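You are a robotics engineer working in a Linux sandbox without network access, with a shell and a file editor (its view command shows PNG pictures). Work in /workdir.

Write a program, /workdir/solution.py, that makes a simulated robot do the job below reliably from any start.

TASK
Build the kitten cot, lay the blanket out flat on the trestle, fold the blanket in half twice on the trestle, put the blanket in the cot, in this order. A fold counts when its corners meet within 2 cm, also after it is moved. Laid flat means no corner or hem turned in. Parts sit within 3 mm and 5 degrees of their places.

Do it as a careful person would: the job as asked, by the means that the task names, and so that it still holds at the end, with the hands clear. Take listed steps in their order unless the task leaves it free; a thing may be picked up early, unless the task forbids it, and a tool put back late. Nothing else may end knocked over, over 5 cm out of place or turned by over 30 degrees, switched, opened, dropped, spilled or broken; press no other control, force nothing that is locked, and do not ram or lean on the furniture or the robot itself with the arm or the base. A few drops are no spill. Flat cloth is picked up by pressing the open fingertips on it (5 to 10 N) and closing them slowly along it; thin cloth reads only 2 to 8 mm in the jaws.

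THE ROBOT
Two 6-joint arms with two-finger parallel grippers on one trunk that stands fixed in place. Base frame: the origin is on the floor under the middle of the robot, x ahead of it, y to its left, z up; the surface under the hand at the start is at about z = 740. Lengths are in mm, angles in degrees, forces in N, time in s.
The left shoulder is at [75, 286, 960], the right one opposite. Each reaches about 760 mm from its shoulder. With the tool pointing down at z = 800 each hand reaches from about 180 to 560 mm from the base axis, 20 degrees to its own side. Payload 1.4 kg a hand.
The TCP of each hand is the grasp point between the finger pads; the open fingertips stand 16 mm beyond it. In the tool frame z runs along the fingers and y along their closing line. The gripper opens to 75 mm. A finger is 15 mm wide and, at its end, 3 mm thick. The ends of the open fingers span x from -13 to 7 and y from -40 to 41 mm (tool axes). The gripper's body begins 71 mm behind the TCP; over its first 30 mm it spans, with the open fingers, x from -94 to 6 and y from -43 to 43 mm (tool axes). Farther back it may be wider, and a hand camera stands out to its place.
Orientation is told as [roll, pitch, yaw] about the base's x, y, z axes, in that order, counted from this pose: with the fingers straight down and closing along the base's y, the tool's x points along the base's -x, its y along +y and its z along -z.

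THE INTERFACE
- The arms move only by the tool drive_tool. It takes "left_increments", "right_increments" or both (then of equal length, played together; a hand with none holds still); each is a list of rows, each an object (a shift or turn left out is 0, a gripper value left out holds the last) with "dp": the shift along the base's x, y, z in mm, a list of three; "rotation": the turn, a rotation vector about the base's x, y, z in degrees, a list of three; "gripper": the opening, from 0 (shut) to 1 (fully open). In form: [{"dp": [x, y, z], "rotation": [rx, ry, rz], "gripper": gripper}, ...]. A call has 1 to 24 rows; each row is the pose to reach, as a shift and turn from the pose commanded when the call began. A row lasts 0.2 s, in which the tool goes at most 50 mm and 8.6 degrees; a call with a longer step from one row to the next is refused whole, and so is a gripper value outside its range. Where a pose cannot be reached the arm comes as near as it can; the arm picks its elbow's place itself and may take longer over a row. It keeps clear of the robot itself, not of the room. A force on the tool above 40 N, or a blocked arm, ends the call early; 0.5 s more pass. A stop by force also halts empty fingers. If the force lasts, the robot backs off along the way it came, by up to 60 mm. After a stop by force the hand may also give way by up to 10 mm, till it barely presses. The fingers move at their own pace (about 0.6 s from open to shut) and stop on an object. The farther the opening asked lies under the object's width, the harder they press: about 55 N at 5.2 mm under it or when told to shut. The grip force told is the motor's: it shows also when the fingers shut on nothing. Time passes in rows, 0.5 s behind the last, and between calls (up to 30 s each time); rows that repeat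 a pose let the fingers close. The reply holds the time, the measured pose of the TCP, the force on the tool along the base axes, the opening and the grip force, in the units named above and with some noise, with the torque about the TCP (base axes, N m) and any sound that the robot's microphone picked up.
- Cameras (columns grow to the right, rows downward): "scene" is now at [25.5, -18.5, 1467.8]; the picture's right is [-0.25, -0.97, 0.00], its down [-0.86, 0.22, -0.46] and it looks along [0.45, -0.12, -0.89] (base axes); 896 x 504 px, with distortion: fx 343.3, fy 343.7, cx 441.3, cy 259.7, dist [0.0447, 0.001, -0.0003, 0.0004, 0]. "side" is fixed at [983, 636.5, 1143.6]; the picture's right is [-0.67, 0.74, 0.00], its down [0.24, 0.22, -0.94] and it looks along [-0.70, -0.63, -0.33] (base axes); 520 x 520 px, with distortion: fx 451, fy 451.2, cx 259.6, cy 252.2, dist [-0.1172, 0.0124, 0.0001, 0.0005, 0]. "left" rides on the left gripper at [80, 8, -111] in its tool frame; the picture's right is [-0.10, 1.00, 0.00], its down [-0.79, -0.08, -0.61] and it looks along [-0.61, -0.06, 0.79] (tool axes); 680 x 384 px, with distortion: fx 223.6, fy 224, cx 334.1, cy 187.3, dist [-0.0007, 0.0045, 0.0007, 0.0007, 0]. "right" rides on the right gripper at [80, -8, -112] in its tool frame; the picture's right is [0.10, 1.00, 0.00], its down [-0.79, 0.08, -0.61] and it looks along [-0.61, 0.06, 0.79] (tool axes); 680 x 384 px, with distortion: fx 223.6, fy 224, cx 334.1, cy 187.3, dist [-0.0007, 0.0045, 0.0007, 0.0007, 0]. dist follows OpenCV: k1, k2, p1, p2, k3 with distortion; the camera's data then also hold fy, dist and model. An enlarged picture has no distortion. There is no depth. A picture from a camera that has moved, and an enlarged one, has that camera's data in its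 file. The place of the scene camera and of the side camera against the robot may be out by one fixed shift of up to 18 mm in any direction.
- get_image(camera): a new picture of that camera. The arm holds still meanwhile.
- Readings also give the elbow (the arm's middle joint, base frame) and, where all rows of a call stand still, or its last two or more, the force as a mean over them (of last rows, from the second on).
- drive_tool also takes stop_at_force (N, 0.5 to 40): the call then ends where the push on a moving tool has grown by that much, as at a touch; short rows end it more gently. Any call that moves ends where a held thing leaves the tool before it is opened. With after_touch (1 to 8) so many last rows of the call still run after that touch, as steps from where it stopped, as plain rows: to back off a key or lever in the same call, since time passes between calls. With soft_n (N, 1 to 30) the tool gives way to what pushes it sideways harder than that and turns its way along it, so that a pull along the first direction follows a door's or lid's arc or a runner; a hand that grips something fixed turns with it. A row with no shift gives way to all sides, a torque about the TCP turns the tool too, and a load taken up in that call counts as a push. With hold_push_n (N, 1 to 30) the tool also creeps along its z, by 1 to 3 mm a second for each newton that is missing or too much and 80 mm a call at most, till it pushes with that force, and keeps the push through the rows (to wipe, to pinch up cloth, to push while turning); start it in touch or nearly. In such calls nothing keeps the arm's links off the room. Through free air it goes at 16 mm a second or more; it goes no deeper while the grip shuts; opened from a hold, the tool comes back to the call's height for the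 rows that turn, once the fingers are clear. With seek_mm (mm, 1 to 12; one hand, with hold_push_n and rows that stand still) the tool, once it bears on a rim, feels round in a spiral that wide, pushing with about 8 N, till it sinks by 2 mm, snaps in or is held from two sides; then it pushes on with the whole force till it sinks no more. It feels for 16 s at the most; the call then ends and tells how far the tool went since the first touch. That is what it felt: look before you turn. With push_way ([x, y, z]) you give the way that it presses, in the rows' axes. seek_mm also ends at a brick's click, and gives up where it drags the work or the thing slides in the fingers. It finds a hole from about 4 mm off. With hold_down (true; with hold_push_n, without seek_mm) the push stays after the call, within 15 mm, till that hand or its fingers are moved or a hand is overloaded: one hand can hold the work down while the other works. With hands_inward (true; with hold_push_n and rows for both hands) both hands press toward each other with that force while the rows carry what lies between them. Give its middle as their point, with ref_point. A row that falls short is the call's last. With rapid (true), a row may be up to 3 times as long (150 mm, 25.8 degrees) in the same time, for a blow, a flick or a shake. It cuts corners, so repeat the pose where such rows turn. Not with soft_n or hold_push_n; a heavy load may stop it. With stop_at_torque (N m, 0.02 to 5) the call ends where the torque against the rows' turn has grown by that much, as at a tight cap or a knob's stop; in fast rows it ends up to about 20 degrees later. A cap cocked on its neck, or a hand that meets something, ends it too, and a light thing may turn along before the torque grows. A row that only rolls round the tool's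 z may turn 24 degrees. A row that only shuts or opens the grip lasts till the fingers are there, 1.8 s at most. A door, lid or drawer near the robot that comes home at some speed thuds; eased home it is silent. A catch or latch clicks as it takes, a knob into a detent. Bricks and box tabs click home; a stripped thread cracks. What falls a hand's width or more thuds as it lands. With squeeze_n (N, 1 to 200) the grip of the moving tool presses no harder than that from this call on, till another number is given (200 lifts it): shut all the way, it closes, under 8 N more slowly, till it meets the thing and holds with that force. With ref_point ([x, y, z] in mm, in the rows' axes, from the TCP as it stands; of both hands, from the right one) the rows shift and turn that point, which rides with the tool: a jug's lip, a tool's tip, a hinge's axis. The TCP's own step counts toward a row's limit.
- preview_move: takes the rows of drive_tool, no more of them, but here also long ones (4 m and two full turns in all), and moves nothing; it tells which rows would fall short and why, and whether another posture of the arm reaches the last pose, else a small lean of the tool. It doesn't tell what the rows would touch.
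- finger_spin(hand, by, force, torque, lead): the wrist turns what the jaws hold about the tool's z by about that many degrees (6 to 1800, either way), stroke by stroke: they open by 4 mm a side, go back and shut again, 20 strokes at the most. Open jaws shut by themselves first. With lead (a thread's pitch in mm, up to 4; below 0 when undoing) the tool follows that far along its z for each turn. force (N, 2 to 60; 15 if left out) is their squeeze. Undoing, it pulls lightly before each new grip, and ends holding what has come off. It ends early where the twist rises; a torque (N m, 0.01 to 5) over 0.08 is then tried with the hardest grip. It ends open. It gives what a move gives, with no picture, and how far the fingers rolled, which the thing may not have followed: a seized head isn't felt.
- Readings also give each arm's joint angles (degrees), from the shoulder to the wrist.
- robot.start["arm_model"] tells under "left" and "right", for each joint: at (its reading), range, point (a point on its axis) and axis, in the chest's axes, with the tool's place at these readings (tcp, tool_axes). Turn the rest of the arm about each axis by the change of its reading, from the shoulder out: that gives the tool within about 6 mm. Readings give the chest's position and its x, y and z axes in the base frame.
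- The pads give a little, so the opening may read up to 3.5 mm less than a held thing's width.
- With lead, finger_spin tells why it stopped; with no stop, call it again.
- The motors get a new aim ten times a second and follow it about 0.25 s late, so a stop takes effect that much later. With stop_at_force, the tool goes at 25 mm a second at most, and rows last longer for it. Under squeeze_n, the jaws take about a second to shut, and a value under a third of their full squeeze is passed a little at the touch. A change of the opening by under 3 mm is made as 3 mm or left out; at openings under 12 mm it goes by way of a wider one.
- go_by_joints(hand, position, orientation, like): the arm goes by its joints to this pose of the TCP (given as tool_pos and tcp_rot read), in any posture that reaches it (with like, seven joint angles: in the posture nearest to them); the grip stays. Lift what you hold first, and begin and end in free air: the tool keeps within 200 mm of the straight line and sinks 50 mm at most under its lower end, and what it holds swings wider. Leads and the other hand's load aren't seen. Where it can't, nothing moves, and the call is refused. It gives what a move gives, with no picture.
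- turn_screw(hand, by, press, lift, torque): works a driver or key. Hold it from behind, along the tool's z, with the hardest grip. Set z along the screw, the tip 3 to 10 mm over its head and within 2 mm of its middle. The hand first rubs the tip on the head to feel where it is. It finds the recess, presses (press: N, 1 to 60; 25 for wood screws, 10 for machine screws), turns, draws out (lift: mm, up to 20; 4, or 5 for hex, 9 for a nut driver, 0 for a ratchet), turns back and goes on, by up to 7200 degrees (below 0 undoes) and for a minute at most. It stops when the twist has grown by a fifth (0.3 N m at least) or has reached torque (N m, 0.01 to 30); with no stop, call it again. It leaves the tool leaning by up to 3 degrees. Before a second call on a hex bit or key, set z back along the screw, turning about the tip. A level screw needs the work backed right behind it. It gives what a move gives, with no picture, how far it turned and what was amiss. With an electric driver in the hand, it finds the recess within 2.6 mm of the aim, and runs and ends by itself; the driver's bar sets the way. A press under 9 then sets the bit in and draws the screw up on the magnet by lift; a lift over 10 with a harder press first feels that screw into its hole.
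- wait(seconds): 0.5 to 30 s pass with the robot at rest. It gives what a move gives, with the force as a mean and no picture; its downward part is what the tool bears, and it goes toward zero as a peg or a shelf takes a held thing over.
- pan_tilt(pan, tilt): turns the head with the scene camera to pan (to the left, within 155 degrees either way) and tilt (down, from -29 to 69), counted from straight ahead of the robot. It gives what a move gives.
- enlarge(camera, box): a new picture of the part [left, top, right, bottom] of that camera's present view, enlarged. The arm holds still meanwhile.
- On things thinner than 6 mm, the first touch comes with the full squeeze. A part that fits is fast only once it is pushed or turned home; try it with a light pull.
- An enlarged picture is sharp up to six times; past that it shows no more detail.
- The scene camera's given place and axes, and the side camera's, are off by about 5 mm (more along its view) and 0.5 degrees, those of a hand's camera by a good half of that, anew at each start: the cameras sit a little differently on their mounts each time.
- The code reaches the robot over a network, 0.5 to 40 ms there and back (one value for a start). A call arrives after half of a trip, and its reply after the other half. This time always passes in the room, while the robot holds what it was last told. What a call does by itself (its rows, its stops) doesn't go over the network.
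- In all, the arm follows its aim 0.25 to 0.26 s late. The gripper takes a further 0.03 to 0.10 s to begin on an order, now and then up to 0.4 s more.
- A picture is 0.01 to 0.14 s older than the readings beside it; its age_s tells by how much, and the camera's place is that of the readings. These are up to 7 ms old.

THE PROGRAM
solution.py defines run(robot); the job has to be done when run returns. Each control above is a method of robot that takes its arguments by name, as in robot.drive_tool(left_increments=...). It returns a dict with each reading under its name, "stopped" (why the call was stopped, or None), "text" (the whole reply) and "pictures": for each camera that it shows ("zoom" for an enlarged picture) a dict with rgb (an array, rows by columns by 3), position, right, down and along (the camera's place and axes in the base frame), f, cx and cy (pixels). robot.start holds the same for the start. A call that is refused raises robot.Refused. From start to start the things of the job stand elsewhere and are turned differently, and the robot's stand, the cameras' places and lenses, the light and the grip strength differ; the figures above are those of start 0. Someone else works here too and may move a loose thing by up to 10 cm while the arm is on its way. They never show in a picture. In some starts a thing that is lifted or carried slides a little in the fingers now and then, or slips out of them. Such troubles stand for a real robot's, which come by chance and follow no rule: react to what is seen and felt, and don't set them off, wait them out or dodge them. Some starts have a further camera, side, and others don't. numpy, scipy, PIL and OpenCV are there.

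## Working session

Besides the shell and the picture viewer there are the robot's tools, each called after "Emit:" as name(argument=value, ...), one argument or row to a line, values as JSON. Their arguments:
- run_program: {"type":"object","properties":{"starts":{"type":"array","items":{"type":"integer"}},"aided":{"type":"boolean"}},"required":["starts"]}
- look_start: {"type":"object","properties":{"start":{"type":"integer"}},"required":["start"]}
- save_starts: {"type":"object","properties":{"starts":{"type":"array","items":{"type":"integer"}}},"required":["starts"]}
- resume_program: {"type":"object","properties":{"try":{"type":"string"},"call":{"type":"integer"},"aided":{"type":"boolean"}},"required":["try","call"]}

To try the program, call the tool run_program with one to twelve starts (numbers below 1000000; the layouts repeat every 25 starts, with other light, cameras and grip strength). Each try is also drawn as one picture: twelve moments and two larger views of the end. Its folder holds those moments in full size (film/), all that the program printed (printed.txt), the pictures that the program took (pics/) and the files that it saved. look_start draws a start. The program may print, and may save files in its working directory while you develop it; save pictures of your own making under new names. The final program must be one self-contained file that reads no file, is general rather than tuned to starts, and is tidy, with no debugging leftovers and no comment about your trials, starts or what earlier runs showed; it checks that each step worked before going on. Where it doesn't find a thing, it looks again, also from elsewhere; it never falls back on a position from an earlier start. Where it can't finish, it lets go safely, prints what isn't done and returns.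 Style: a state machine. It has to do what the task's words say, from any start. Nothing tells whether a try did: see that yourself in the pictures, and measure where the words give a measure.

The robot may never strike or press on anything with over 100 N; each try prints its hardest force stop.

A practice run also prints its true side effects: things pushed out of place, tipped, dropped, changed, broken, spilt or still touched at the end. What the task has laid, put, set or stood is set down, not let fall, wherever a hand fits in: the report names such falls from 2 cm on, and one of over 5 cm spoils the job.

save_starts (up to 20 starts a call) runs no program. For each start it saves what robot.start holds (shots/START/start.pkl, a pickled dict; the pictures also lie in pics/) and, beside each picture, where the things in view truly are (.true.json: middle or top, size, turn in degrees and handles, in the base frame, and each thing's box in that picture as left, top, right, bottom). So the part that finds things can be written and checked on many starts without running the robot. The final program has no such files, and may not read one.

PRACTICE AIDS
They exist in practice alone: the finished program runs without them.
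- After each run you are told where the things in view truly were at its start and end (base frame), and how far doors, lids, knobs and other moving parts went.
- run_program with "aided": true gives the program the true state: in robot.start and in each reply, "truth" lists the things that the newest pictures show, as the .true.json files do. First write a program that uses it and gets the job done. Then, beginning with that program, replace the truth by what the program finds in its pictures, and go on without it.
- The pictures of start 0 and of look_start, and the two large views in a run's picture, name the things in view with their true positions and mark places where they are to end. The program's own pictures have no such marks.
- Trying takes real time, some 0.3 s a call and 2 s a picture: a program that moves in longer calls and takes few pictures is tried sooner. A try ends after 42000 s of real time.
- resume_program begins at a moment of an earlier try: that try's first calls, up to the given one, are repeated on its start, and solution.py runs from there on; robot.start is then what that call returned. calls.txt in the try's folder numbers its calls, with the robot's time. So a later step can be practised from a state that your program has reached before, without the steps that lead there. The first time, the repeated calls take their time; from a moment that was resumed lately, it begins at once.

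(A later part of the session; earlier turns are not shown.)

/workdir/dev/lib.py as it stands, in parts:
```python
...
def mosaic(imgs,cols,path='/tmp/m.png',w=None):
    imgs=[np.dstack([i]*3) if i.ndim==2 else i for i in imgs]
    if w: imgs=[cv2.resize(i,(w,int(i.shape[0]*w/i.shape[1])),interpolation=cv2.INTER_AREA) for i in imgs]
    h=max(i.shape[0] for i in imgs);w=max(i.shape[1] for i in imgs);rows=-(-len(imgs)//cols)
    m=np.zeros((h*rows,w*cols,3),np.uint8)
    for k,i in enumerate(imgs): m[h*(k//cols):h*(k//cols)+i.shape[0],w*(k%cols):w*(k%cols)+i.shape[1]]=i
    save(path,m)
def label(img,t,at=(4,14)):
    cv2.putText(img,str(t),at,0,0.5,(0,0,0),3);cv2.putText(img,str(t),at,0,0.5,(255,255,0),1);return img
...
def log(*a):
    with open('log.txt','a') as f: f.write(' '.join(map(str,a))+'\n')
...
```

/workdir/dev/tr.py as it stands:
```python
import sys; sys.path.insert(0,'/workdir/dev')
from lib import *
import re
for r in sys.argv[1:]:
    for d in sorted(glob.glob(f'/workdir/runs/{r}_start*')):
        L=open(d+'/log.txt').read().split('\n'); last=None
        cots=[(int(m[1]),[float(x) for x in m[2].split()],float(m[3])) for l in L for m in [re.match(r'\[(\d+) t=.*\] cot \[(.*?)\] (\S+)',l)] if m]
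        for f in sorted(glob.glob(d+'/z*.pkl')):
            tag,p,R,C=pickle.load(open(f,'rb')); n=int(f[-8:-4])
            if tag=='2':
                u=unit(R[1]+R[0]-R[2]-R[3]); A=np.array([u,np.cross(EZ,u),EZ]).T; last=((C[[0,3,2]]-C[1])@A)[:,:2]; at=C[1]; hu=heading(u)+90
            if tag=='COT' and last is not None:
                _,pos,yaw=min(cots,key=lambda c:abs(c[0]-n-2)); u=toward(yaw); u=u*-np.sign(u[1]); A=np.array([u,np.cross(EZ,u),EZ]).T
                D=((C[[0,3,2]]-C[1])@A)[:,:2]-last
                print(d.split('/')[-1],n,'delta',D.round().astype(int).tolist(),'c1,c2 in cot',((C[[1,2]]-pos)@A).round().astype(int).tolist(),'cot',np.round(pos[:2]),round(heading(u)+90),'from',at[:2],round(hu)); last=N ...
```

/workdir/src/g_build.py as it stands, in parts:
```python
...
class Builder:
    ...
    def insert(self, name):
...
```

```bash
cd /workdir && sed -n 1,300p src/h_cloth.py
```

```text
# ---------------------------------------------------------------- handling the blanket

LONG, SHORT = 520.0, 380.0
DIAGONAL = np.hypot(LONG, SHORT)
HEM = np.r_[block((-SHORT / 2, SHORT / 2), np.linspace(-LONG / 2, LONG / 2, 19), [0]),
            block(np.linspace(-SHORT / 2, SHORT / 2, 14), (-LONG / 2, -LONG / 3, LONG / 3, LONG / 2), [0])]
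P = dict(mu=0.2, scoop=61, rise=15, step=7, floor=10, press=8, tension=12)


def trailing(length, laid, friction=0.3):
    """How far beyond a cloth's free end, and how high, it is held so that a part of it lies taut."""
    pull, hanging = friction * laid + 1e-3, length - laid
    return laid + pull * np.arcsinh(hanging / pull), np.hypot(hanging, pull) - pull


class Nip:
    """Where the fingers are to meet on the cloth, and from how far before and beyond that point along a heading.

    The finger beyond stands higher by a step, on the layers that the finger before is to scoop off the trestle.
    """

    flips = 0, 1

    def __init__(self, point, closing, before, beyond=0.0, care=(1, 0.7, 4), step=0.0, level=TABLE_Z):
        self.point, self.closing, self.care, self.step = at_height(point, level), closing, care, step
        self.opening, self.back, self.up = before + beyond, (before - beyond) / 2, 2 + 0.8 * step * before / (before + beyond)

    def facing(self, way):
        """Counts the closing line from that end which is nearer to a heading, so that the cloth isn't twisted."""
        if abs(wrap(self.closing - way)) > 90:
            self.closing, self.back, self.step = self.closing + 180, -self.back, -self.step
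        return self

    def nod(self, opening):
        return np.degrees(np.arcsin(self.step / max(opening, abs(self.step) + P["floor"])))

    def stations(self):
        """Above the cloth, open on it, and shut."""
        first, last = self.nod(self.opening), self.nod(0)
        return [Station(self.point + 85 * EZ, self.closing, first, (0.4, 0.2, 0.4), FREE, self.opening, 6, self.back, drop=60),
                Station(self.point + self.up * EZ, self.closing, first, self.care, pinching(first), self.opening, 4, self.back, 0),
                Station(self.point + self.up * EZ, self.closing, last, self.care, pinching(last), 20, 2, self.back / 2, 0, flips=self.flips)]

    def shutting(self, start, end, share):
        """The hand's pose, between the open and the shut one, when the jaws have gone a share of their way."""
        first, now, last = (self.nod(opening * self.opening) for opening in (1, 1 - share, 0))
        pose, follow = (blend(start, end, (now - first) / (last - first)), (1.1, 1.1, 0.5)) if self.step else (start, 0.5)
        return shift(tip(start) + (self.point - tip(start)) * follow * share - tip(pose)) @ pose


def apex(rim, inward):
    """The middle of the tips that stick out at a corner of an outline."""
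    along, across, _ = (rim @ turn(EZ, inward)).T
    across = across[along < along.min() + 20]
    return turn(EZ, inward) @ (along.min(), across.min() + np.ptp(across) / 2, TABLE_Z)


def corner_nip(point, inward, depth=44, **options):
    return Nip(point + depth * toward(inward), inward, depth + 14, **options)


def approaches(nips, later):
    return {hand: nip.stations() + (later[hand] if later else []) for hand, nip in nips.items()}


class Cloth:
    """Pinches, carries and lays the blanket."""

    def __init__(self, rig, scene):
        self.rig, self.scene = rig, scene
        self.flips, self.spot, self.run_up, self.pinning = {}, None, 0.0, False

    def at(self, away, left, up=0.0):
        return apply(self.spot, (away, left, up))

    def local(self, points):
        return apply(inverse(self.spot), points)

    def way(self, degrees=0.0):
        return heading(self.spot[:3, 0]) + degrees

    def choose_spot(self, **moved):
        """Picks the place for the flat blanket: clear of the edges and of the things, in sight and near."""
        scene, eye = self.scene, self.rig.view.eye
        spots = scene.table @ np.concatenate([frame(turn(EZ, yaw), block(np.arange(-190, -60, 6), np.arange(-130, 260, 10), [0]))
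                                              for yaw in range(-12, 13, 3)])
        points = apply(spots, HEM)
        edges = (scene.table_size / 2 + 5 - np.abs(apply(inverse(scene.table), points)[..., :2])).min(-1)
        over_beam = eye + (points - eye) * (eye[2] - 899) / (eye[2] - TABLE_Z)
        rooms = np.min([edges, scene.body.distance(over_beam - 30 * EZ) - 5, scene.room(points, **dict(moved, cot=None, rack=None)),
                        scene.room(points, **dict(moved, leaflet=None)) - 12], -1)
        scores = -(np.maximum(32 - rooms, 0) ** 2).sum(0) / 20 - 0.15 * norm(spots[:, :2, 3] - (250, -20))
        self.spot = spots[np.argmax(scores)]
        if max(norm(self.at(0, side * LONG / 2)[:2] - ARM_BASE[hand][:2]) for hand, side in SIDE.items()) > 580:
            raise Trouble("the trestle has no room for it within both hands' reach")
        self.run_up = max(far for far in range(0, 61, 5)
                          if not far or scene.room(apply(self.spot, HEM[HEM[:, 0] > 150] + far * EX), **moved).min() > 3)
        trace("spot", self.spot[:3, 3], self.way(), rooms[:, np.argmax(scores)], self.run_up)

    def look(self, region=None):
        if region is None:
            region = apply(self.spot, HEM * (1.1, 1.1, 1))
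        self.scene.expect_blanket(region)
        self.scene.step_aside([hand for hand in HANDS if hand not in self.flips], region)
        outline = self.scene.find_blanket()
        trace("blanket", outline.area / LONG / SHORT, outline=outline)
        return outline

    def plan(self, stations, flips=None):
        cost, paths, flips = plan_paths(self.rig, stations, self.scene.boxes("table", "blanket"), flips,
                                        any(hand not in stations for hand in self.flips))
        if not np.isfinite(cost):
            raise Trouble("the blanket is out of reach")
        for hand in paths:
            if OTHER[hand] not in {**paths, **self.flips} and not self.pinning:
                self.scene.make_way(hand, paths[hand])
        return paths, flips

    def effort(self, nips, later=None):
        return plan_paths(self.rig, approaches(nips, later), self.scene.boxes("table", "blanket"), None,
                          any(hand not in nips for hand in self.flips))[0]

    @contextlib.contextmanager
    def pinned(self, hand, point, way):
        """Holds the cloth down at a point meanwhile, with the shut fingers of a hand that leans toward a heading."""
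        rig, offsets = self.rig, [(0, 0, 80), (0, 0, 45), (0, 0, 12), (60, 0, 100)] @ turn(EZ, way).T
        stations = [Station(point + offset, way, -36, (1, 1, 2), margin=2, give=0, flips=(1,)) for offset in offsets]
        above, near, down, clear = self.plan({hand: stations})[0][hand]
        rig.travel({hand: above}, self.scene.boxes(), {hand: 0}, more=True)
        rig.move({hand: near})
        free = rig.sag([hand])
        rig.move({hand: down}, bias=free, pace=0.4, more=True)
        rig.stay([hand], bias={hand: free[hand] + rig.lean(hand, -7 * EZ)}, rows=2, more=True)
        self.pinning = True
        try:
            yield
        finally:
            self.pinning = False
        rig.move({hand: [shift(30 * EZ) @ rig.pose(hand), clear]}, bias=free)

    def take(self, nips, later=None):
        if not self.pinch(nips, later):
            raise Trouble("the fingers got no good hold of the blanket")

    def pinch(self, nips, later=None):
        """Presses the open fingertips on the cloth, closes them slowly and lifts; later are stations to go on to."""
        rig = self.rig
        paths, flips = self.plan(approaches(nips, later))
        downs = {hand: path[1] for hand, path in paths.items()}
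        rig.travel({hand: path[0] for hand, path in paths.items()}, self.scene.boxes(),
                   {hand: nip.opening for hand, nip in nips.items()}, more=True)
        rig.move({hand: shift(22 * EZ) @ pose for hand, pose in downs.items()})
        rig.move(downs, bias=rig.sag(nips), more=True)
        free = {hand: rig.bias[hand] for hand in nips}

        def pressing():
            return {hand: free[hand] + rig.lean(hand, -P["press"] * EZ) for hand in nips}

        rig.stay(nips, bias=pressing(), rows=2)
        trace("pressed", [(tip(rig.pose(h)) - tip(rig.goal[h]), rig.goal[h][:3, 2]) for h in nips], peek=(self, nips))
        with contextlib.suppress(Stopped):
            for shares in itertools.pairwise(np.linspace(0, 1, 5)):
                rig.move({hand: nip.shutting(*paths[hand][1:3], shares[1]) for hand, nip in nips.items()},
                         {hand: nip.opening * np.subtract(1, shares) for hand, nip in nips.items()},
                         bias=pressing(), rows=2, more=shares[1] < 1)
                trace("closing", peek=(self, nips), quiet=not PEEK)
        with contextlib.suppress(Stopped):
            if any(rig.opening[hand] for hand in nips):
                rig.stay(nips, dict.fromkeys(nips, 0))
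        with contextlib.suppress(Stopped):
            rig.move({hand: shift(45 * EZ) @ rig.goal[hand] for hand in nips}, bias=free, pace=0.5)
        trace("pinched", [(h[0], rig.gap(h), (tip(rig.pose(h)) - nips[h].point).astype(int)) for h in nips], grips=(rig, nips))
        self.flips.update({hand: flips[hand] for hand in nips if 0.8 < rig.gap(hand) < 35 and not rig.opening[hand]})
        return all(hand in self.flips for hand in nips)

    def carry(self, stations, **options):
        self.rig.move(self.plan(stations, self.flips)[0], **options)
        if not options.get("more") and any(self.rig.gap(hand) < 0.8 for hand in stations):
            raise Trouble("the blanket slipped out")

    def line(self, course, **options):
        """Stations for both hands from rows of (away, span, up)."""
        return {hand: [Station(self.at(away, SIDE[hand] * span / 2, up), self.way(), **options)
                       for away, span, up in course] for hand in HANDS}

    def span(self):
        return norm(tip(self.rig.pose("left")) - tip(self.rig.pose("right")))

    def stretch(self):
        """Lifts the blanket and parts the hands until it is taut between them; gives their distance."""
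        rig = self.rig
        self.carry(self.line([(20, 300, 220), (0, max(self.span(), 350), 425)][int(self.span() > 300):]), pace=0.6)
        while True:
            across = tip(rig.goal["left"]) - tip(rig.goal["right"])
            if norm(across) > min(self.span() + 22, DIAGONAL):
                trace("taut", norm(across), self.span())
                return self.span()
            rig.move({hand: shift(20 * SIDE[hand] * unit(across)) @ rig.goal[hand] for hand in HANDS})

    def lay(self, hem, span, hanging):
        """Sets the hanging cloth's end down so far away, and draws the hands back and down to the near side of its place.

        The end keeps its curl and would turn under, so it is first trailed over the trestle to bend it outward.
        """
        rig, near = self.rig, max(14 - SHORT / 2, 73 - self.scene.body.distance(self.at(0, 0, 120)))
        trail = [trailing(hanging, share * hanging, P["mu"]) for share in (0.01, 0.1, 0.3, 0.45, 0.6, 0.75)]
        course = [(hem - 60, hanging + 45), (hem - 110, hanging), (hem - 110 - trail[2][0], trail[2][1])]
        course += [(hem - 110, hanging + 15), (hem, hanging + 20)] + [(hem - back, up) for back, up in trail if hem - back > near]
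        course += [(max(hem - hanging - 60, near), 10)] * int(hem - near > hanging - 30)
        paths = self.plan({hand: [Station(self.at(away, side * span / 2, up), self.way(-30 * side * (up < 100)), 15 * (up < 100),
                                          (0.3, 0.3, 0.3), opening=20, margin=12 if up > 100 else 4)
                                  for away, up in course] for hand, side in SIDE.items()}, self.flips)[0]
        rig.move({hand: path[0] for hand, path in paths.items()}, pace=0.4)
        rig.stay(paths, bias=rig.sag(paths, 0.7), rows=2, more=True)
        rig.move({hand: path[1:3] for hand, path in paths.items()}, pace=0.7)
        rig.move({hand: path[3:5] for hand, path in paths.items()}, pace=0.4)
        rig.move({hand: path[5:] for hand, path in paths.items()}, pace=0.5)
        trace("laid", [tip(self.rig.pose(h)).astype(int) for h in HANDS], hem, [self.local(tip(p[4])).astype(int) for p in paths.values()])

    def lower(self, paths, yielding):
        """Follows both hands' paths in stages; yielding tells by what share each gives way to the taut hem between them."""
        rig, eased = self.rig, np.zeros(3)
        for part in (slice(0, 1), slice(1, 3), slice(3, None), slice(-1, None)):
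            across = tip(rig.goal["left"]) - tip(rig.goal["right"])
            eased += max(norm(across) - self.span() - 5, 0) * unit(across)
            with contextlib.suppress(Short):
                rig.move({hand: shift(-SIDE[hand] * yielding[hand] * eased) @ path[part] for hand, path in paths.items()}, pace=0.35)
        trace("eased", eased)
        with contextlib.suppress(Short):
            rig.settle(HANDS, 4, 1)

    def let_go(self, strokes):
        """Opens hands and smooths the cloth out with them, each by a stroke."""
        rig, stations = self.rig, {}
        flips = {hand: self.flips[hand] for hand in strokes}
        for hand, stroke in strokes.items():
            closing, point = heading(rig.goal[hand][:3, 1]) + 180 * flips[hand], tip(rig.goal[hand])
            stations[hand] = [Station(point + share * stroke + up * EZ, closing, care=(0.4, 0.15, 0.15), opening=30, margin=2)
                              for share, up in ((1, 0), (1, 45), (0.6, 110))]
        paths = self.plan(stations, flips)[0]
        with contextlib.suppress(Stopped):
            rig.move({hand: shift(unit(stroke)) @ rig.goal[hand] for hand, stroke in strokes.items()}, dict.fromkeys(strokes, 13), rows=2)
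        rig.move({hand: shift(9 * unit(stroke)) @ rig.goal[hand] for hand, stroke in strokes.items()},
                 dict.fromkeys(strokes, (13, 30, 30)), rows=4, more=True)
        self.flips = {hand: flip for hand, flip in self.flips.items() if hand not in strokes}
        rig.move(paths, pace=0.5)

    def put_down(self):
        """Lowers what the hands still hold of the blanket onto the trestle, and takes them off it."""
        rig = self.rig
        self.flips = {hand: flip for hand, flip in self.flips.items() if 0.8 < rig.gap(hand) < 20}
        with contextlib.suppress(Trouble):
            if self.flips:
                height = max(tip(rig.goal[hand])[2] for hand in self.flips) - TABLE_Z
                if height > 70:
                    stations = self.line([(20, 260, max(height, 150)), (-90, 260, 60)])
                    self.carry({hand: stations[hand] for hand in self.flips}, pace=0.5, more=True)
                rig.move({hand: shift(np.clip(17 - height, -28, 0) * EZ) @ rig.goal[hand] for hand in self.flips}, pace=0.3, more=True)
                self.let_go({hand: 15 * toward(heading(tip(rig.goal[hand]) - self.scene.heap[0][:3, 3])) for hand in self.flips})
        self.flips = {}
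        for hand in HANDS:
            with contextlib.suppress(Trouble):
                rig.stay([hand], {hand: 40}, rows=3, more=True)
                rig.move({hand: shift(max(TABLE_Z + 90 - tip(rig.goal[hand])[2], 0) * EZ) @ rig.goal[hand]}, bias=unbiased([hand]))

    def nips(self, tips):
        return {hand: corner_nip(t.point, t.inward).facing(self.way()) for hand, t in tips.items()}

    def within_reach(self, choices):
        """The first of some choices of tips, by hand, that can be pinched; None if none can."""
        return next((tips for tips in choices if self.scene.room([t.point for t in tips.values()]).min() > 0
                     and self.effort(self.nips(tips)) < 25), None)

    def grab(self, tips, stirred=False):
        """Pinches up a tip of the outline with each hand named; where the cloth was stirred it looks for that tip anew."""
        for attempt in range(3):
            if attempt or stirred:
                seen = self.look().tips()
                tips = {hand: min(seen, key=lambda t: norm(t.point - old.point) - 40 * t.score)
                        for hand, old in tips.items() if hand not in self.flips}
            if self.pinch(self.nips(tips), None if self.flips else self.line([(100, LONG, 400)])):
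                return
        raise Trouble("the fingers got no hold of the blanket")


class Spreader:
    """Lays the blanket out flat."""

    def __init__(self, cloth):
        self.cloth, self.rig, self.scene = cloth, cloth.rig, cloth.scene
        self.rng = np.random.default_rng(0)

    def trail(self, hand, length):
        """Hangs the blanket from one hand and draws it aside, so that a corner that hangs so low lies in the open."""
        cloth, side = self.cloth, SIDE[hand]
        points = [at_height((tip(self.rig.goal[hand]) + cloth.at(-50, -150 * side)) / 2, TABLE_Z + 300)]
        points += [cloth.at(away, side * (aside * length - 145), up * length) for away, aside, up in
                   ((-80, 0, 0.83), (-80, 0, 1.06), (-70, 0.01, 1), (0, 0.41, 0.6), (30, 0.69, 0.59))]
```

```bash
cd /workdir && sed -i "s/n=int(f\[-8:-4\])/n=int(f.split('z')[-1][:-4])/" dev/tr.py && python3 dev/tr.py 126 128 131; sed -n 300,400p src/h_cloth.py
```

```text
126_start200 395 delta [[1, -21], [28, -35], [10, -15]] c1,c2 in cot [[119, 137, 31], [121, 113, 56]] cot [ 391. -288.] -1 from [450. -66.] -4
126_start200 605 delta [[0, -9], [2, -20], [4, -11]] c1,c2 in cot [[121, 124, 31], [122, 102, 63]] cot [ 391. -287.] 0 from [429. -62.] -6
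126_start201 393 delta [[4, -4], [-1, -6], [4, 3]] c1,c2 in cot [[118, 109, 31], [115, 116, 50]] cot [ 404. -294.] -1 from [414. -75.] -24
126_start205 380 delta [[2, -11], [0, -14], [1, -1]] c1,c2 in cot [[119, 122, 31], [118, 118, 58]] cot [ 410. -292.] -1 from [437. -79.] -15
126_start205 582 delta [[-5, -7], [0, -10], [-2, -2]] c1,c2 in cot [[129, 109, 31], [121, 108, 50]] cot [ 411. -302.] 2 from [436. -77.] -11
126_start209 446 delta [[5, -6], [3, -16], [0, -2]] c1,c2 in cot [[125, 117, 31], [118, 112, 57]] cot [ 403. -311.] -2 from [448. -95.] -17
126_start210 350 delta [[14, -8], [-28, -22], [12, -19]] c1,c2 in cot [[104, 103, 32], [115, 78, 52]] cot [ 404. -285.] -3 from [422. -77.] -4
126_start211 387 delta [[1, -6], [-10, -16], [0, -8]] c1,c2 in cot [[112, 93, 31], [117, 95, 49]] cot [ 464. -311.] 1 from [417. -69.] -6
126_start212 376 delta [[7, -2], [4, -1], [2, 1]] c1,c2 in cot [[121, 96, 31], [121, 94, 50]] cot [ 459. -296.] 0 from [425. -85.] -9
126_start212 586 delta [[5, -13], [10, -13], [5, 4]] c1,c2 in cot [[124, 105, 31], [124, 96, 58]] cot [ 458. -297.] 2 from [436. -87.] -6
126_start213 622 delta [[4, -12], [16, -17], [6, -6]] c1,c2 in cot [[121, 104, 31], [124, 103, 53]] cot [ 410. -264.] 0 from [415. -53.] -5
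126_start214 508 delta [[-1, -7], [7, -12], [-2, -5]] c1,c2 in cot [[127, 114, 31], [137, 89, 65]] cot [ 408. -327.] -1 from [ 445. -116.] -4
128_start119 371 delta [[-1, -6], [7, -16], [-1, -1]] c1,c2 in cot [[128, 111, 32], [113, 107, 57]] cot [ 405. -319.] -2 from [512. -91.] -6
128_start200 419 delta [[-1, -8], [1, -13], [-2, -3]] c1,c2 in cot [[121, 120, 31], [112, 116, 55]] cot [ 382. -305.] -1 from [536. -69.] -6
131_start300 751 delta [[11, -16], [18, -14], [8, -3]] c1,c2 in cot [[114, 125, 31], [122, 114, 63]] cot [ 377. -269.] -2 from [500. -49.] 4
131_start301 446 delta [[3, 9], [8, 1], [-4, 14]] c1,c2 in cot [[113, 97, 31], [115, 110, 48]] cot [ 418. -298.] 0 from [531. -61.] -2
131_start307 962 delta [[6, -3], [8, -10], [5, 3]] c1,c2 in cot [[117, 111, 31], [131, 113, 49]] cot [ 400. -314.] 1 from [500. -84.] 0
131_start310 760 delta [[10, -12], [11, -5], [6, 0]] c1,c2 in cot [[106, 107, 31], [119, 98, 61]] cot [ 397. -309.] -1 from [526. -64.] -3
131_start310 941 delta [[7, 0], [15, -3], [2, 5]] c1,c2 in cot [[122, 92, 31], [118, 98, 54]] cot [ 382. -315.] 2 from [486. -84.] -1
131_start311 765 delta [[3, -2], [-4, -3], [-2, 9]] c1,c2 in cot [[127, 91, 31], [128, 95, 62]] cot [ 464. -278.] -2 from [478. -46.] 2
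131_start313 340 delta [[5, -13], [4, -17], [-6, -7]] c1,c2 in cot [[125, 126, 31], [117, 121, 45]] cot [ 408. -316.] 0 from [567. -76.] 1
131_start313 544 delta [[11, -14], [17, -20], [2, -9]] c1,c2 in cot [[112, 135, 31], [109, 127, 47]] cot [ 391. -289.] -2 from [531. -62.] -2
131_start313 1028 delta [[13, -19], [20, -24], [11, -6]] c1,c2 in cot [[114, 131, 31], [113, 119, 57]] cot [ 400. -271.] 2 from [519. -56.] -5
131_start317 889 delta [[-2, 0], [1, 4], [2, 9]] c1,c2 in cot [[124, 103, 31], [132, 108, 50]] cot [ 398. -295.] -1 from [501. -61.] 0
131_start318 616 delta [[1, -1], [9, 1], [1, 9]] c1,c2 in cot [[125, 91, 31], [126, 105, 58]] cot [ 413. -298.] 0 from [527. -61.] 1
131_start323 461 delta [[16, -11], [23, -9], [26, -4]] c1,c2 in cot [[92, 121, 31], [115, 103, 48]] cot [ 383. -317.] -1 from [515. -63.] -2
131_start323 907 delta [[7, -1], [8, -3], [6, -2]] c1,c2 in cot [[117, 112, 31], [114, 103, 56]] cot [ 382. -291.] -1 from [518. -62.] -5
131_start324 433 delta [[6, -17], [0, -16], [5, -14]] c1,c2 in cot [[118, 106, 31], [117, 93, 63]] cot [ 382. -313.] 0 from [512. -64.] 0
                   ((-80, 0, 0.83), (-80, 0, 1.06), (-70, 0.01, 1), (0, 0.41, 0.6), (30, 0.69, 0.59))]
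        path = cloth.plan({hand: [Station(point, cloth.way(), care=(0.1, 0.15, 0.15)) for point in points]}, cloth.flips)[0][hand]
        self.rig.move({hand: path[:3]}, pace=0.6)
        self.rig.move({hand: path[3:]}, pace=0.4)

    def take_top_layer(self, outline, way):
        """Pinches the blanket inside its outline, far out toward a heading, also in the cot; gives the hand that holds it."""
        cloth, scene, rim = self.cloth, self.scene, outline.points[:, :2].astype(np.float32)
        points = np.array([point for point in self.rng.uniform(outline.points.min(0), outline.points.max(0), (3000, 3))
                           if cv2.pointPolygonTest(rim, point[:2], True) > 28])
        points = points[np.argsort(-points @ toward(way))]
        on_table, in_cot = (outline.picture.raised(points, TABLE_Z + floor + 20) - 15 * EZ for floor in (0, COT_FLOOR))
        points = np.r_[on_table[scene.room(on_table) > 30], in_cot[scene.room(in_cot) < -45]]
        for point in points[(np.linspace(0, 0.95, 12) ** 3 * len(points)).astype(int)]:
            hand = min(HANDS, key=lambda hand: norm(point - ARM_BASE[hand]))
            nips = {hand: Nip(point, way, 22, 22, care=(0.2, 0.7, 4), level=point[2]).facing(cloth.way())}
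            if cloth.effort(nips) < 15 and cloth.pinch(nips):
                return hand
        raise Trouble("the fingers got no hold of the blanket")

    def take_by_the_tail(self, outline, inside):
        """Takes the blanket up with one hand, and its lowest corner with the other, which it names."""
        cloth = self.cloth
        tips = sorted(outline.tips(), key=lambda t: -norm(t.point - outline.points.mean(0)) - 200 * (t.score > 0.6)
                      - 3 * min(t.point[0] - 225, 0))
        first = not inside and cloth.within_reach({hand: t} for t in tips for hand in HANDS[::1 if cloth.local(t.point)[1] > 100 else -1])
        if first:
            cloth.grab(first)
        hand = min(first) if first else self.take_top_layer(outline, cloth.way(-45))
        for length in (630, 420):
            self.trail(hand, length)
            with contextlib.suppress(Unseen):
                tips = sorted(cloth.look().tips(), key=lambda t: -t.point @ toward(cloth.way(-100 * SIDE[hand])) - 80 * t.score)
                tail = cloth.within_reach({OTHER[hand]: t} for t in tips[:3])
                if tail:
                    cloth.grab(tail)
                    return OTHER[hand]
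        raise Trouble("no corner of the blanket is within reach")

    def long_edges(self, tips, score=0.15):
        """The pairs of tips, by hand, that look like the ends of a long edge, the best first."""
        pairs = [(a, b) for a, b in itertools.permutations(tips, 2) if min(a.score, b.score) >= score
                 and LONG - 70 < norm(a.point - b.point) < LONG + 25 and (a.point - b.point) @ self.cloth.spot[:3, 1] > 400]
        pairs.sort(key=lambda pair: max(LONG - 15 - norm(pair[0].point - pair[1].point), 0) / 20
                   - sum(t.score + self.cloth.local(t.point)[0] / 400 for t in pair))
        return [dict(zip(HANDS, pair)) for pair in pairs]

    def trade(self, outline, tips, newer, doubt):
        """Gives up a hold for the free corner from which a long hem runs to the other hand; names the hand that does so.

        doubt tells how much it counts against a trade that it gives up the newer hold, for the cloth twists about the older one.
        """
        cloth, holds = self.cloth, {hand: tip(self.rig.pose(hand)) for hand in HANDS}
        high = holds[newer][2] > TABLE_Z + 60

        def merit(hand, corner):
            hold = holds[OTHER[hand]]
            return (4 * max(outline.hem(corner.point, hold), high) + 1.5 * min(corner.score / 0.4, 1) - 4 * (corner.score < 0.04)
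                    - np.interp(norm(corner.point - hold), (380, 450, 520, 600), (1, 0, 0, 1)) * (1.2 if high else 4.5) - doubt * (hand == newer))

        choices = sorted(itertools.product(HANDS, tips), key=lambda choice: -merit(*choice))
        choice = cloth.within_reach({hand: corner} for hand, corner in choices[:4])
        if not choice:
            raise Trouble("no corner of the blanket is within reach")
        hand, = choice
        trace("trade", hand, choice[hand].point, choice[hand].score, merit(hand, choice[hand]))
        cloth.let_go({hand: 15 * toward(cloth.way(135 * SIDE[hand]))})
        cloth.grab(choice, high)
        return hand

    def lay_out(self, newer):
        """Lays the blanket down from both hands until they hold a long edge and it lies taut before them."""
        cloth, traders = self.cloth, [None, newer]
        for _ in range(7):
            span = cloth.stretch()
            hanging = np.interp(span, (400, 425, 520, 620), (500, 345, 391, 320))
            beyond = cloth.run_up if 425 < span < 520 else min(450 - cloth.spot[0, 3], cloth.run_up, 50)
            cloth.lay(SHORT / 2 + beyond, min(span + P["tension"], LONG + 20), hanging)
            outline, near = cloth.look(), cloth.local(tip(self.rig.goal["left"]))[0]
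            if span > 425 and outline.area > 0.54 * LONG * SHORT:
                return cloth.let_go({hand: 15 * toward(cloth.way(135 * SIDE[hand])) for hand in HANDS})
            traders.append(self.trade(outline, [t for t in outline.tips() if cloth.local(t.point)[0] > near + 110], traders[-1],
                                      6 if traders[-1] == traders[-2] else 0.1 if span > 590 else 2))
        raise Trouble("no long edge of the blanket was found")

    def spread(self, outline, afresh):
        """One round of laying the blanket out; afresh, it trusts no tip of the outline to be a single corner."""
        edge = not afresh and self.cloth.within_reach(self.long_edges(outline.tips(), 0.15 * (outline.area < 0.72 * LONG * SHORT))[:5])
        if edge:
            self.cloth.grab(edge)
        self.lay_out("left" if edge else self.take_by_the_tail(outline, afresh))
```

```bash
cd /workdir && python3 - <<'EOF'
import glob,re,sys
sys.path.insert(0,'dev')
from lib import *
ims=[]
for d in sorted(glob.glob('runs/131_start*')):
    t=open(d+'/log.txt').read()
    for m in re.finditer(r'STATE TUCK_IN(.*?)(FOLDCOT[^\n]*)',t,re.S):
        b=m[1]
        pr=re.findall(r'pressed \[\(array\(\[(.*?)\]\), array\(\[(.*?)\]',b); pi=re.findall(r"pinched \[\('(.)', (\S+), array\(\[(.*?)\]",b); tk=re.findall(r'taken (\S+) (\S+)',b)
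        f=lambda s:[float(x) for x in s.split(',')]
        print(d[-3:],[(f(a),f(z)) for a,z in pr],[(h,g,f(o)) for h,g,o in pi],tk[0][0],m[2][25:])
        ims.append(label(cv2.resize(np.array(Image.open(d+'/'+tk[-1][1])),(420,300)),d[-3:]+m[2][25:40]))
mosaic(ims,4)
EOF
```

```text
300 [([1.1, -0.7, -1.8], [-0.1, 0.2, -1.0]), ([2.2, -0.3, -2.1], [-0.1, -0.2, -1.0])] [('r', '11.4', [-4.0, 0.0, 34.0]), ('l', '8.2', [0.0, 0.0, 42.0])] 0.00  [17, -12, 36] [14, -8, 57] [9, -11, 63] max 20
301 [([0.1, -1.5, -2.0], [-0.1, 0.2, -1.0]), ([-0.6, 0.2, 3.2], [-0.1, -0.3, -1.0])] [('r', '9.7', [-4.0, -2.0, 37.0]), ('l', '7.6', [2.0, 0.0, 45.0])] 0.00  [6, 10, 33] [16, 3, 36] [3, 13, 48] max 16
307 [([0.9, -0.6, -5.9], [-0.2, 0.1, -1.0]), ([-0.2, 1.4, -0.5], [-0.1, -0.3, -1.0])] [('r', '8.5', [-1.0, 0.0, 37.0]), ('l', '8.0', [0.0, -1.0, 41.0])] 0.00  [5, 4, 36] [22, 8, 31] [14, 1, 49] max 23
310 [([0.6, 0.2, -1.9], [-0.2, 0.1, -1.0]), ([0.1, -0.6, 1.2], [-0.1, -0.3, -1.0])] [('r', '11.5', [-3.0, 0.0, 36.0]), ('l', '7.8', [-1.0, -2.0, 42.0])] 0.00  [21, -13, 31] [22, -9, 51] [13, -9, 61] max 24
310 [([-0.8, -0.6, -1.8], [-0.2, 0.1, -1.0]), ([0.6, 0.7, 1.0], [-0.1, -0.3, -1.0])] [('r', '8.6', [0.0, 0.0, 41.0]), ('l', '8.0', [-3.0, -1.0, 43.0])] 0.00  [8, 3, 41] [6, 12, 44] [-5, 6, 54] max 13
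311 [([1.7, 0.8, 0.7], [-0.2, 0.1, -1.0]), ([0.3, 0.8, 1.9], [-0.1, -0.2, -1.0])] [('r', '10.8', [-1.0, 2.0, 37.0]), ('l', '7.6', [0.0, 0.0, 42.0])] 0.00  [5, -5, 34] [15, -7, 63] [1, 4, 62] max 17
313 [([1.0, 0.8, -1.2], [-0.2, 0.1, -1.0]), ([-0.4, 0.3, 1.5], [-0.0, -0.3, -1.0])] [('r', '10.9', [0.0, 1.0, 36.0]), ('l', '6.8', [-2.0, 0.0, 41.0])] 0.00  [8, -16, 37] [7, -18, 43] [-8, -5, 45] max 19
313 [([1.1, 0.2, -0.5], [-0.1, 0.2, -1.0]), ([1.4, -0.5, 1.4], [-0.1, -0.3, -1.0])] [('r', '9.9', [-1.0, 2.0, 35.0]), ('l', '4.2', [0.0, 0.0, 39.0])] 0.00  [7, -24, 39] [9, -22, 46] [-4, -8, 47] max 25
313 [([0.4, 1.6, -0.3], [-0.1, 0.2, -1.0]), ([1.4, -0.0, 1.2], [-0.1, -0.3, -1.0])] [('r', '10.9', [-1.0, 0.0, 37.0]), ('l', '8.3', [-2.0, 0.0, 41.0])] 0.00  [12, -20, 34] [15, -24, 40] [-3, -12, 57] max 28
317 [([2.2, 0.6, 0.2], [-0.2, 0.1, -1.0]), ([1.0, 0.1, 1.5], [-0.1, -0.3, -1.0])] [('r', '9.0', [-1.0, 1.0, 39.0]), ('l', '7.4', [0.0, 1.0, 43.0])] 0.00  [9, -2, 39] [16, 0, 48] [8, 5, 50] max 16
318 [([1.8, 1.6, -1.6], [-0.2, 0.1, -1.0]), ([0.6, -0.6, 1.1], [-0.1, -0.3, -1.0])] [('r', '8.1', [-3.0, 2.0, 38.0]), ('l', '7.8', [0.0, 0.0, 41.0])] 0.00  [5, 4, 36] [12, 12, 53] [2, 14, 58] max 16
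323 [([-0.7, -0.2, -0.7], [-0.1, 0.2, -1.0]), ([2.0, 0.0, -0.3], [-0.1, -0.3, -1.0])] [('r', '10.8', [-2.0, 2.0, 37.0]), ('l', '8.1', [0.0, -2.0, 43.0])] 0.00  [23, -9, 33] [37, -16, 40] [23, -18, 48] max 40
323 [([0.2, 0.7, -0.4], [-0.1, 0.2, -1.0]), ([0.1, 0.8, -0.4], [-0.1, -0.3, -1.0])] [('r', '10.8', [0.0, 0.0, 39.0]), ('l', '8.4', [-1.0, 0.0, 43.0])] 0.00  [9, -3, 40] [15, -9, 39] [-3, -9, 56] max 18
324 [([0.8, 0.3, 1.9], [-0.2, 0.1, -1.0]), ([-0.1, 1.1, 0.8], [-0.1, -0.3, -1.0])] [('r', '8.7', [0.0, 0.0, 40.0]), ('l', '8.1', [0.0, 0.0, 42.0])] 0.00  [5, -8, 40] [12, -12, 57] [-1, -13, 63] max 16
```

View /tmp/m.png

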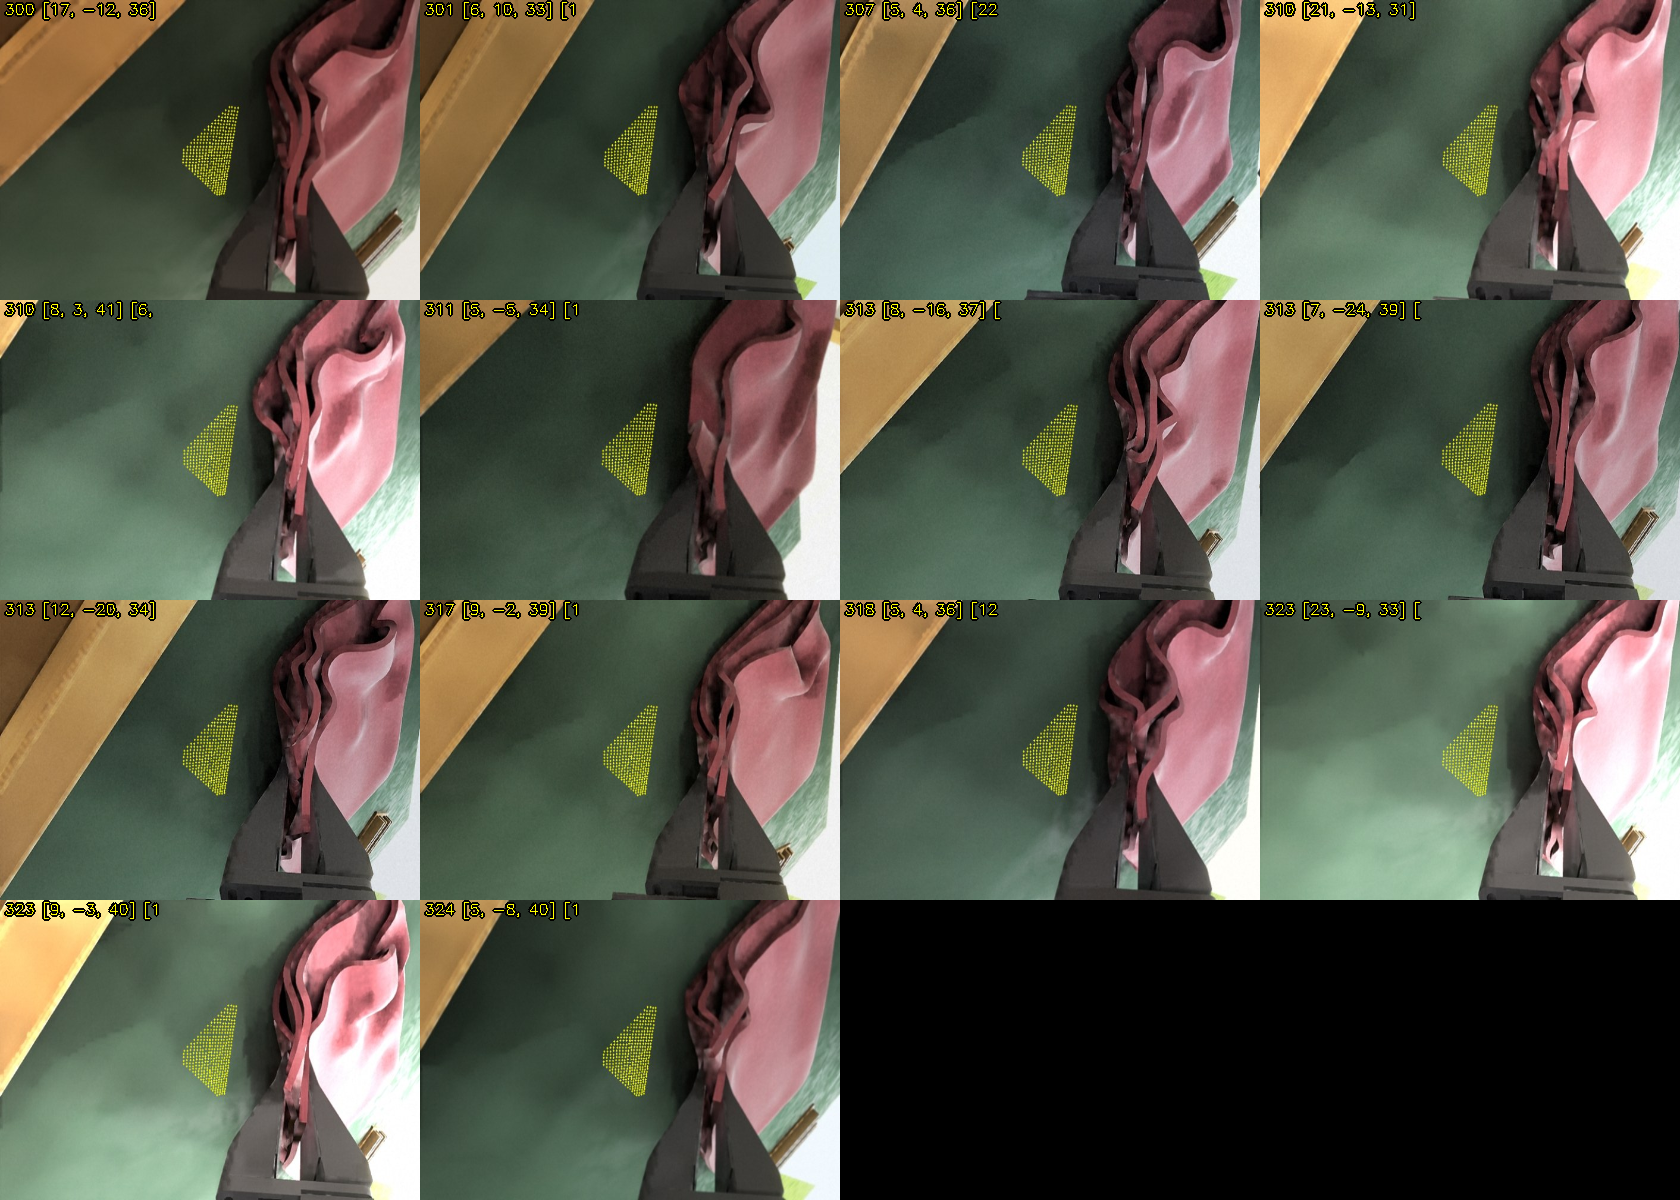

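```bash
cd /workdir && python3 - <<'EOF'
import glob,re,numpy as np
rows=[]
for d in sorted(glob.glob('runs/1[0-3][0-9]_start*')):
    try: t=open(d+'/log.txt').read(); src=open(d+'/src.txt').read()
    except Exception: continue
    sc=re.search(r'scoop=(\d+), rise=(\d+)',src); f2=None; gap=None; var=''; left=None
    for l in t.split('\n'):
        v=[eval(x) for x in re.findall(r'\[-?\d+, -?\d+, -?\d+\]',l)]
        if l.startswith('FOLD2') and len(v)>=3: f2=np.array(v[:3]); gap=None
        if 'scoop' in l and ('VARY' in l or l.startswith('Q') or '{' in l): var=l[:90]
        m=re.search(r"pinched \[\('r', (\S+), array\(\[[^)]*\)\)\]",l)
        if m and f2 is not None: gap=m[1]
        m=re.search(r'taken (\S+)',l)
        if m and f2 is not None:
            left=m[1]
        if 'left behind' in l and l.startswith('TROUBLE') and f2 is not None: print(d[5:],sc and sc.groups(),gap,'LEFT',left,f2[:,:2].tolist(),var)
        if l.startswith('FOLDCOT') and f2 is not None and len(v)>=3 and sc:
            print(d[5:],sc.groups(),gap,'F2y',f2[:,1].tolist(),'d',(np.array(v[:3])-f2)[:,:2].tolist(),var); f2=None
EOF
```

```text
116_start12 ('58', '15') 7.0 F2y [5, 12, -8] d [[186, 164], [180, 158], [176, 170]] 
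121_start104 ('61', '15') 8.3 F2y [5, 16, 17] d [[-4, 2], [-3, -4], [-10, 8]] 
121_start116 ('61', '15') 7.6 LEFT 0.22 [[5, 1], [30, -2], [10, -5]] 
121_start116 ('61', '15') 8.3 F2y [1, -2, -5] d [[102, 39], [106, 37], [86, 47]] 
121_start116 ('61', '15') 8.5 F2y [1, 1, 4] d [[1, 0], [-3, -4], [-14, 8]] 
121_start117 ('61', '15') 8.7 F2y [-8, -4, -3] d [[8, -18], [11, -13], [-9, 4]] 
121_start118 ('61', '15') 8.3 F2y [6, 7, 15] d [[232, 134], [238, 131], [218, 147]] 
121_start118 ('61', '15') 7.9 F2y [2, 3, -3] d [[2, 2], [7, 1], [-15, 13]] 
121_start119 ('61', '15') 7.7 F2y [3, 12, 11] d [[-1, 5], [-3, 1], [-12, 15]] 
121_start120 ('61', '15') 8.6 F2y [-1, -16, -6] d [[-3, 5], [1, -7], [-7, 2]] 
121_start121 ('61', '15') 7.4 F2y [10, 0, 2] d [[208, 125], [211, 123], [198, 129]] 
121_start121 ('61', '15') 7.8 F2y [5, 2, 12] d [[222, 96], [215, 90], [208, 101]] 
123_start1 ('61', '15') 8.6 F2y [-2, 2, -4] d [[0, -7], [14, 0], [19, 11]] 
123_start1 ('61', '15') 8.3 F2y [-3, 5, -12] d [[12, -13], [15, -10], [7, -4]] 
123_start11 ('61', '15') 9.8 F2y [0, -1, -4] d [[-2, -16], [0, -8], [-3, -3]] 
123_start12 ('61', '15') 10.1 F2y [-7, 5, -3] d [[5, -14], [7, -17], [1, -9]] 
123_start13 ('61', '15') 8.4 F2y [5, 10, 2] d [[-1, -9], [4, -11], [-5, 0]] 
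123_start13 ('61', '15') 9.3 F2y [-5, 1, -12] d [[6, -18], [17, -23], [11, -13]] 
123_start14 ('61', '15') 8.6 F2y [-9, 5, -7] d [[7, -21], [9, -24], [7, -7]] 
123_start14 ('61', '15') 8.4 F2y [-2, 7, -16] d [[-3, -2], [0, -3], [-3, 10]] 
123_start2 ('61', '15') 10.3 F2y [-1, -8, -12] d [[7, -6], [11, -4], [2, 3]] 
123_start2 ('61', '15') 8.2 F2y [-1, 9, -2] d [[5, -10], [11, -14], [4, -5]] 
123_start5 ('61', '15') 8.9 F2y [-4, -2, -4] d [[2, 4], [7, 2], [-2, 17]] 
123_start5 ('61', '15') 5.6 F2y [-4, -124, -26] d [[4, -10], [19, -44], [-5, -14]] 
123_start7 ('61', '15') 8.0 F2y [-8, -142, -12] d [[-1, -1], [-13, 83], [0, 0]] 
123_start9 ('61', '15') 8.5 F2y [1, 5, -15] d [[8, 1], [5, 8], [1, 13]] 
125_start10 ('61', '15') 11.2 F2y [8, 0, -10] d [[8, -8], [12, -15], [3, -5]] 
125_start10 ('61', '15') 8.7 F2y [5, 18, 7] d [[2, -3], [7, -9], [-2, -2]] 
125_start104 ('61', '15') 8.6 F2y [19, 15, 15] d [[11, -17], [7, -19], [7, -10]] 
125_start117 ('61', '15') 8.7 F2y [-7, 2, 3] d [[1, -8], [4, -15], [4, 0]] 
125_start117 ('61', '15') 6.9 F2y [22, -152, 19] d [[183, 71], [211, 38], [184, 63]] 
125_start120 ('61', '15') 7.6 F2y [7, 23, 10] d [[68, 143], [71, 138], [74, 151]] 
125_start120 ('61', '15') 7.2 F2y [-2, 5, 9] d [[-2, -2], [-3, -28], [1, -1]] 
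125_start122 ('61', '15') 6.7 F2y [12, 14, 15] d [[204, 106], [202, 100], [198, 109]] 
125_start15 ('61', '15') 9.2 F2y [4, 6, -1] d [[2, -6], [-1, -9], [9, 3]] 
125_start16 ('61', '15') 9.2 F2y [0, 13, 4] d [[4, -11], [6, -9], [4, 0]] 
125_start16 ('61', '15') 11.4 F2y [-3, 10, 7] d [[-3, -5], [-7, -7], [0, -1]] 
125_start18 ('61', '15') 8.0 F2y [4, 17, 10] d [[3, -19], [3, -24], [4, -11]] 
125_start18 ('61', '15') 8.0 F2y [7, 15, -2] d [[2, -3], [2, -6], [1, 3]] 
125_start19 ('61', '15') 8.2 F2y [18, 22, 10] d [[208, 98], [209, 94], [203, 106]] 
125_start19 ('61', '15') 8.2 F2y [8, 8, 5] d [[1, 0], [-2, -4], [-5, 0]] 
125_start21 ('61', '15') 10.6 F2y [13, 13, 11] d [[10, -11], [5, -11], [2, 5]] 
125_start21 ('61', '15') 8.4 F2y [1, 6, 1] d [[4, -10], [-1, -7], [-4, 2]] 
126_start200 ('61', '15') 10.9 F2y [-8, -6, -9] d [[1, -22], [29, -34], [10, -15]] 
126_start200 ('61', '15') 11.2 F2y [7, 4, -11] d [[0, -9], [2, -20], [4, -11]] 
126_start201 ('61', '15') 7.7 F2y [12, 14, 4] d [[4, -4], [-1, -7], [4, 3]] 
126_start205 ('61', '15') 9.5 F2y [18, 10, -3] d [[2, -11], [0, -16], [1, -1]] 
126_start205 ('61', '15') 10.9 F2y [1, 8, 0] d [[-5, -7], [0, -10], [-2, -2]] 
126_start209 ('61', '15') 10.0 F2y [1, 9, -3] d [[5, -6], [3, -16], [-1, -2]] 
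126_start210 ('61', '15') 6.1 F2y [10, -222, -5] d [[13, -3], [46, -56], [19, -16]] 
126_start211 ('61', '15') 8.0 F2y [11, 14, 10] d [[1, -5], [-10, -15], [0, -8]] 
126_start212 ('61', '15') 8.3 F2y [12, 9, -3] d [[7, -2], [4, -1], [2, 1]] 
126_start212 ('61', '15') 10.4 F2y [-2, 6, -13] d [[6, -13], [11, -12], [5, 4]] 
126_start213 ('61', '15') 9.8 F2y [6, 18, 5] d [[3, -11], [16, -16], [6, -6]] 
126_start214 ('61', '15') 11.2 F2y [-8, 0, -21] d [[-2, -7], [7, -13], [-2, -5]] 
128_start119 ('61', '15') 10.8 F2y [-1, 5, -2] d [[-1, -6], [6, -16], [-1, -1]] 
128_start200 ('61', '15') 10.2 F2y [-3, 7, -1] d [[-1, -8], [1, -13], [-2, -3]] 
131_start300 ('61', '15') 11.4 F2y [4, 5, -8] d [[12, -16], [18, -13], [9, -3]] 
131_start301 ('61', '15') 9.7 F2y [1, 3, -1] d [[3, 9], [8, 0], [-3, 14]] 
131_start307 ('61', '15') 8.5 F2y [7, 19, -1] d [[6, -3], [8, -11], [5, 2]] 
131_start310 ('61', '15') 11.5 F2y [-1, -4, -9] d [[10, -12], [11, -5], [6, 0]] 
131_start310 ('61', '15') 8.6 F2y [3, 15, 1] d [[7, 0], [14, -3], [2, 5]] 
131_start311 ('61', '15') 10.8 F2y [-3, -5, -5] d [[3, -2], [-3, -2], [-2, 9]] 
131_start313 ('61', '15') 10.9 F2y [-3, -1, 2] d [[5, -13], [4, -17], [-6, -7]] 
131_start313 ('61', '15') 9.9 F2y [-9, -1, 1] d [[8, -15], [14, -21], [1, -9]] 
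131_start313 ('61', '15') 10.9 F2y [0, 2, -6] d [[11, -20], [18, -26], [10, -6]] 
131_start317 ('61', '15') 9.0 F2y [-2, -5, -4] d [[-2, 0], [1, 5], [2, 9]] 
131_start318 ('61', '15') 8.1 F2y [5, 11, 5] d [[1, -1], [9, 1], [2, 9]] 
131_start323 ('61', '15') 10.8 F2y [2, -6, -13] d [[16, -11], [23, -10], [25, -5]] 
131_start323 ('61', '15') 10.8 F2y [-2, -5, -7] d [[7, -1], [8, -4], [5, -2]] 
131_start324 ('61', '15') 8.7 F2y [9, 4, 1] d [[6, -17], [0, -16], [5, -14]] 
```

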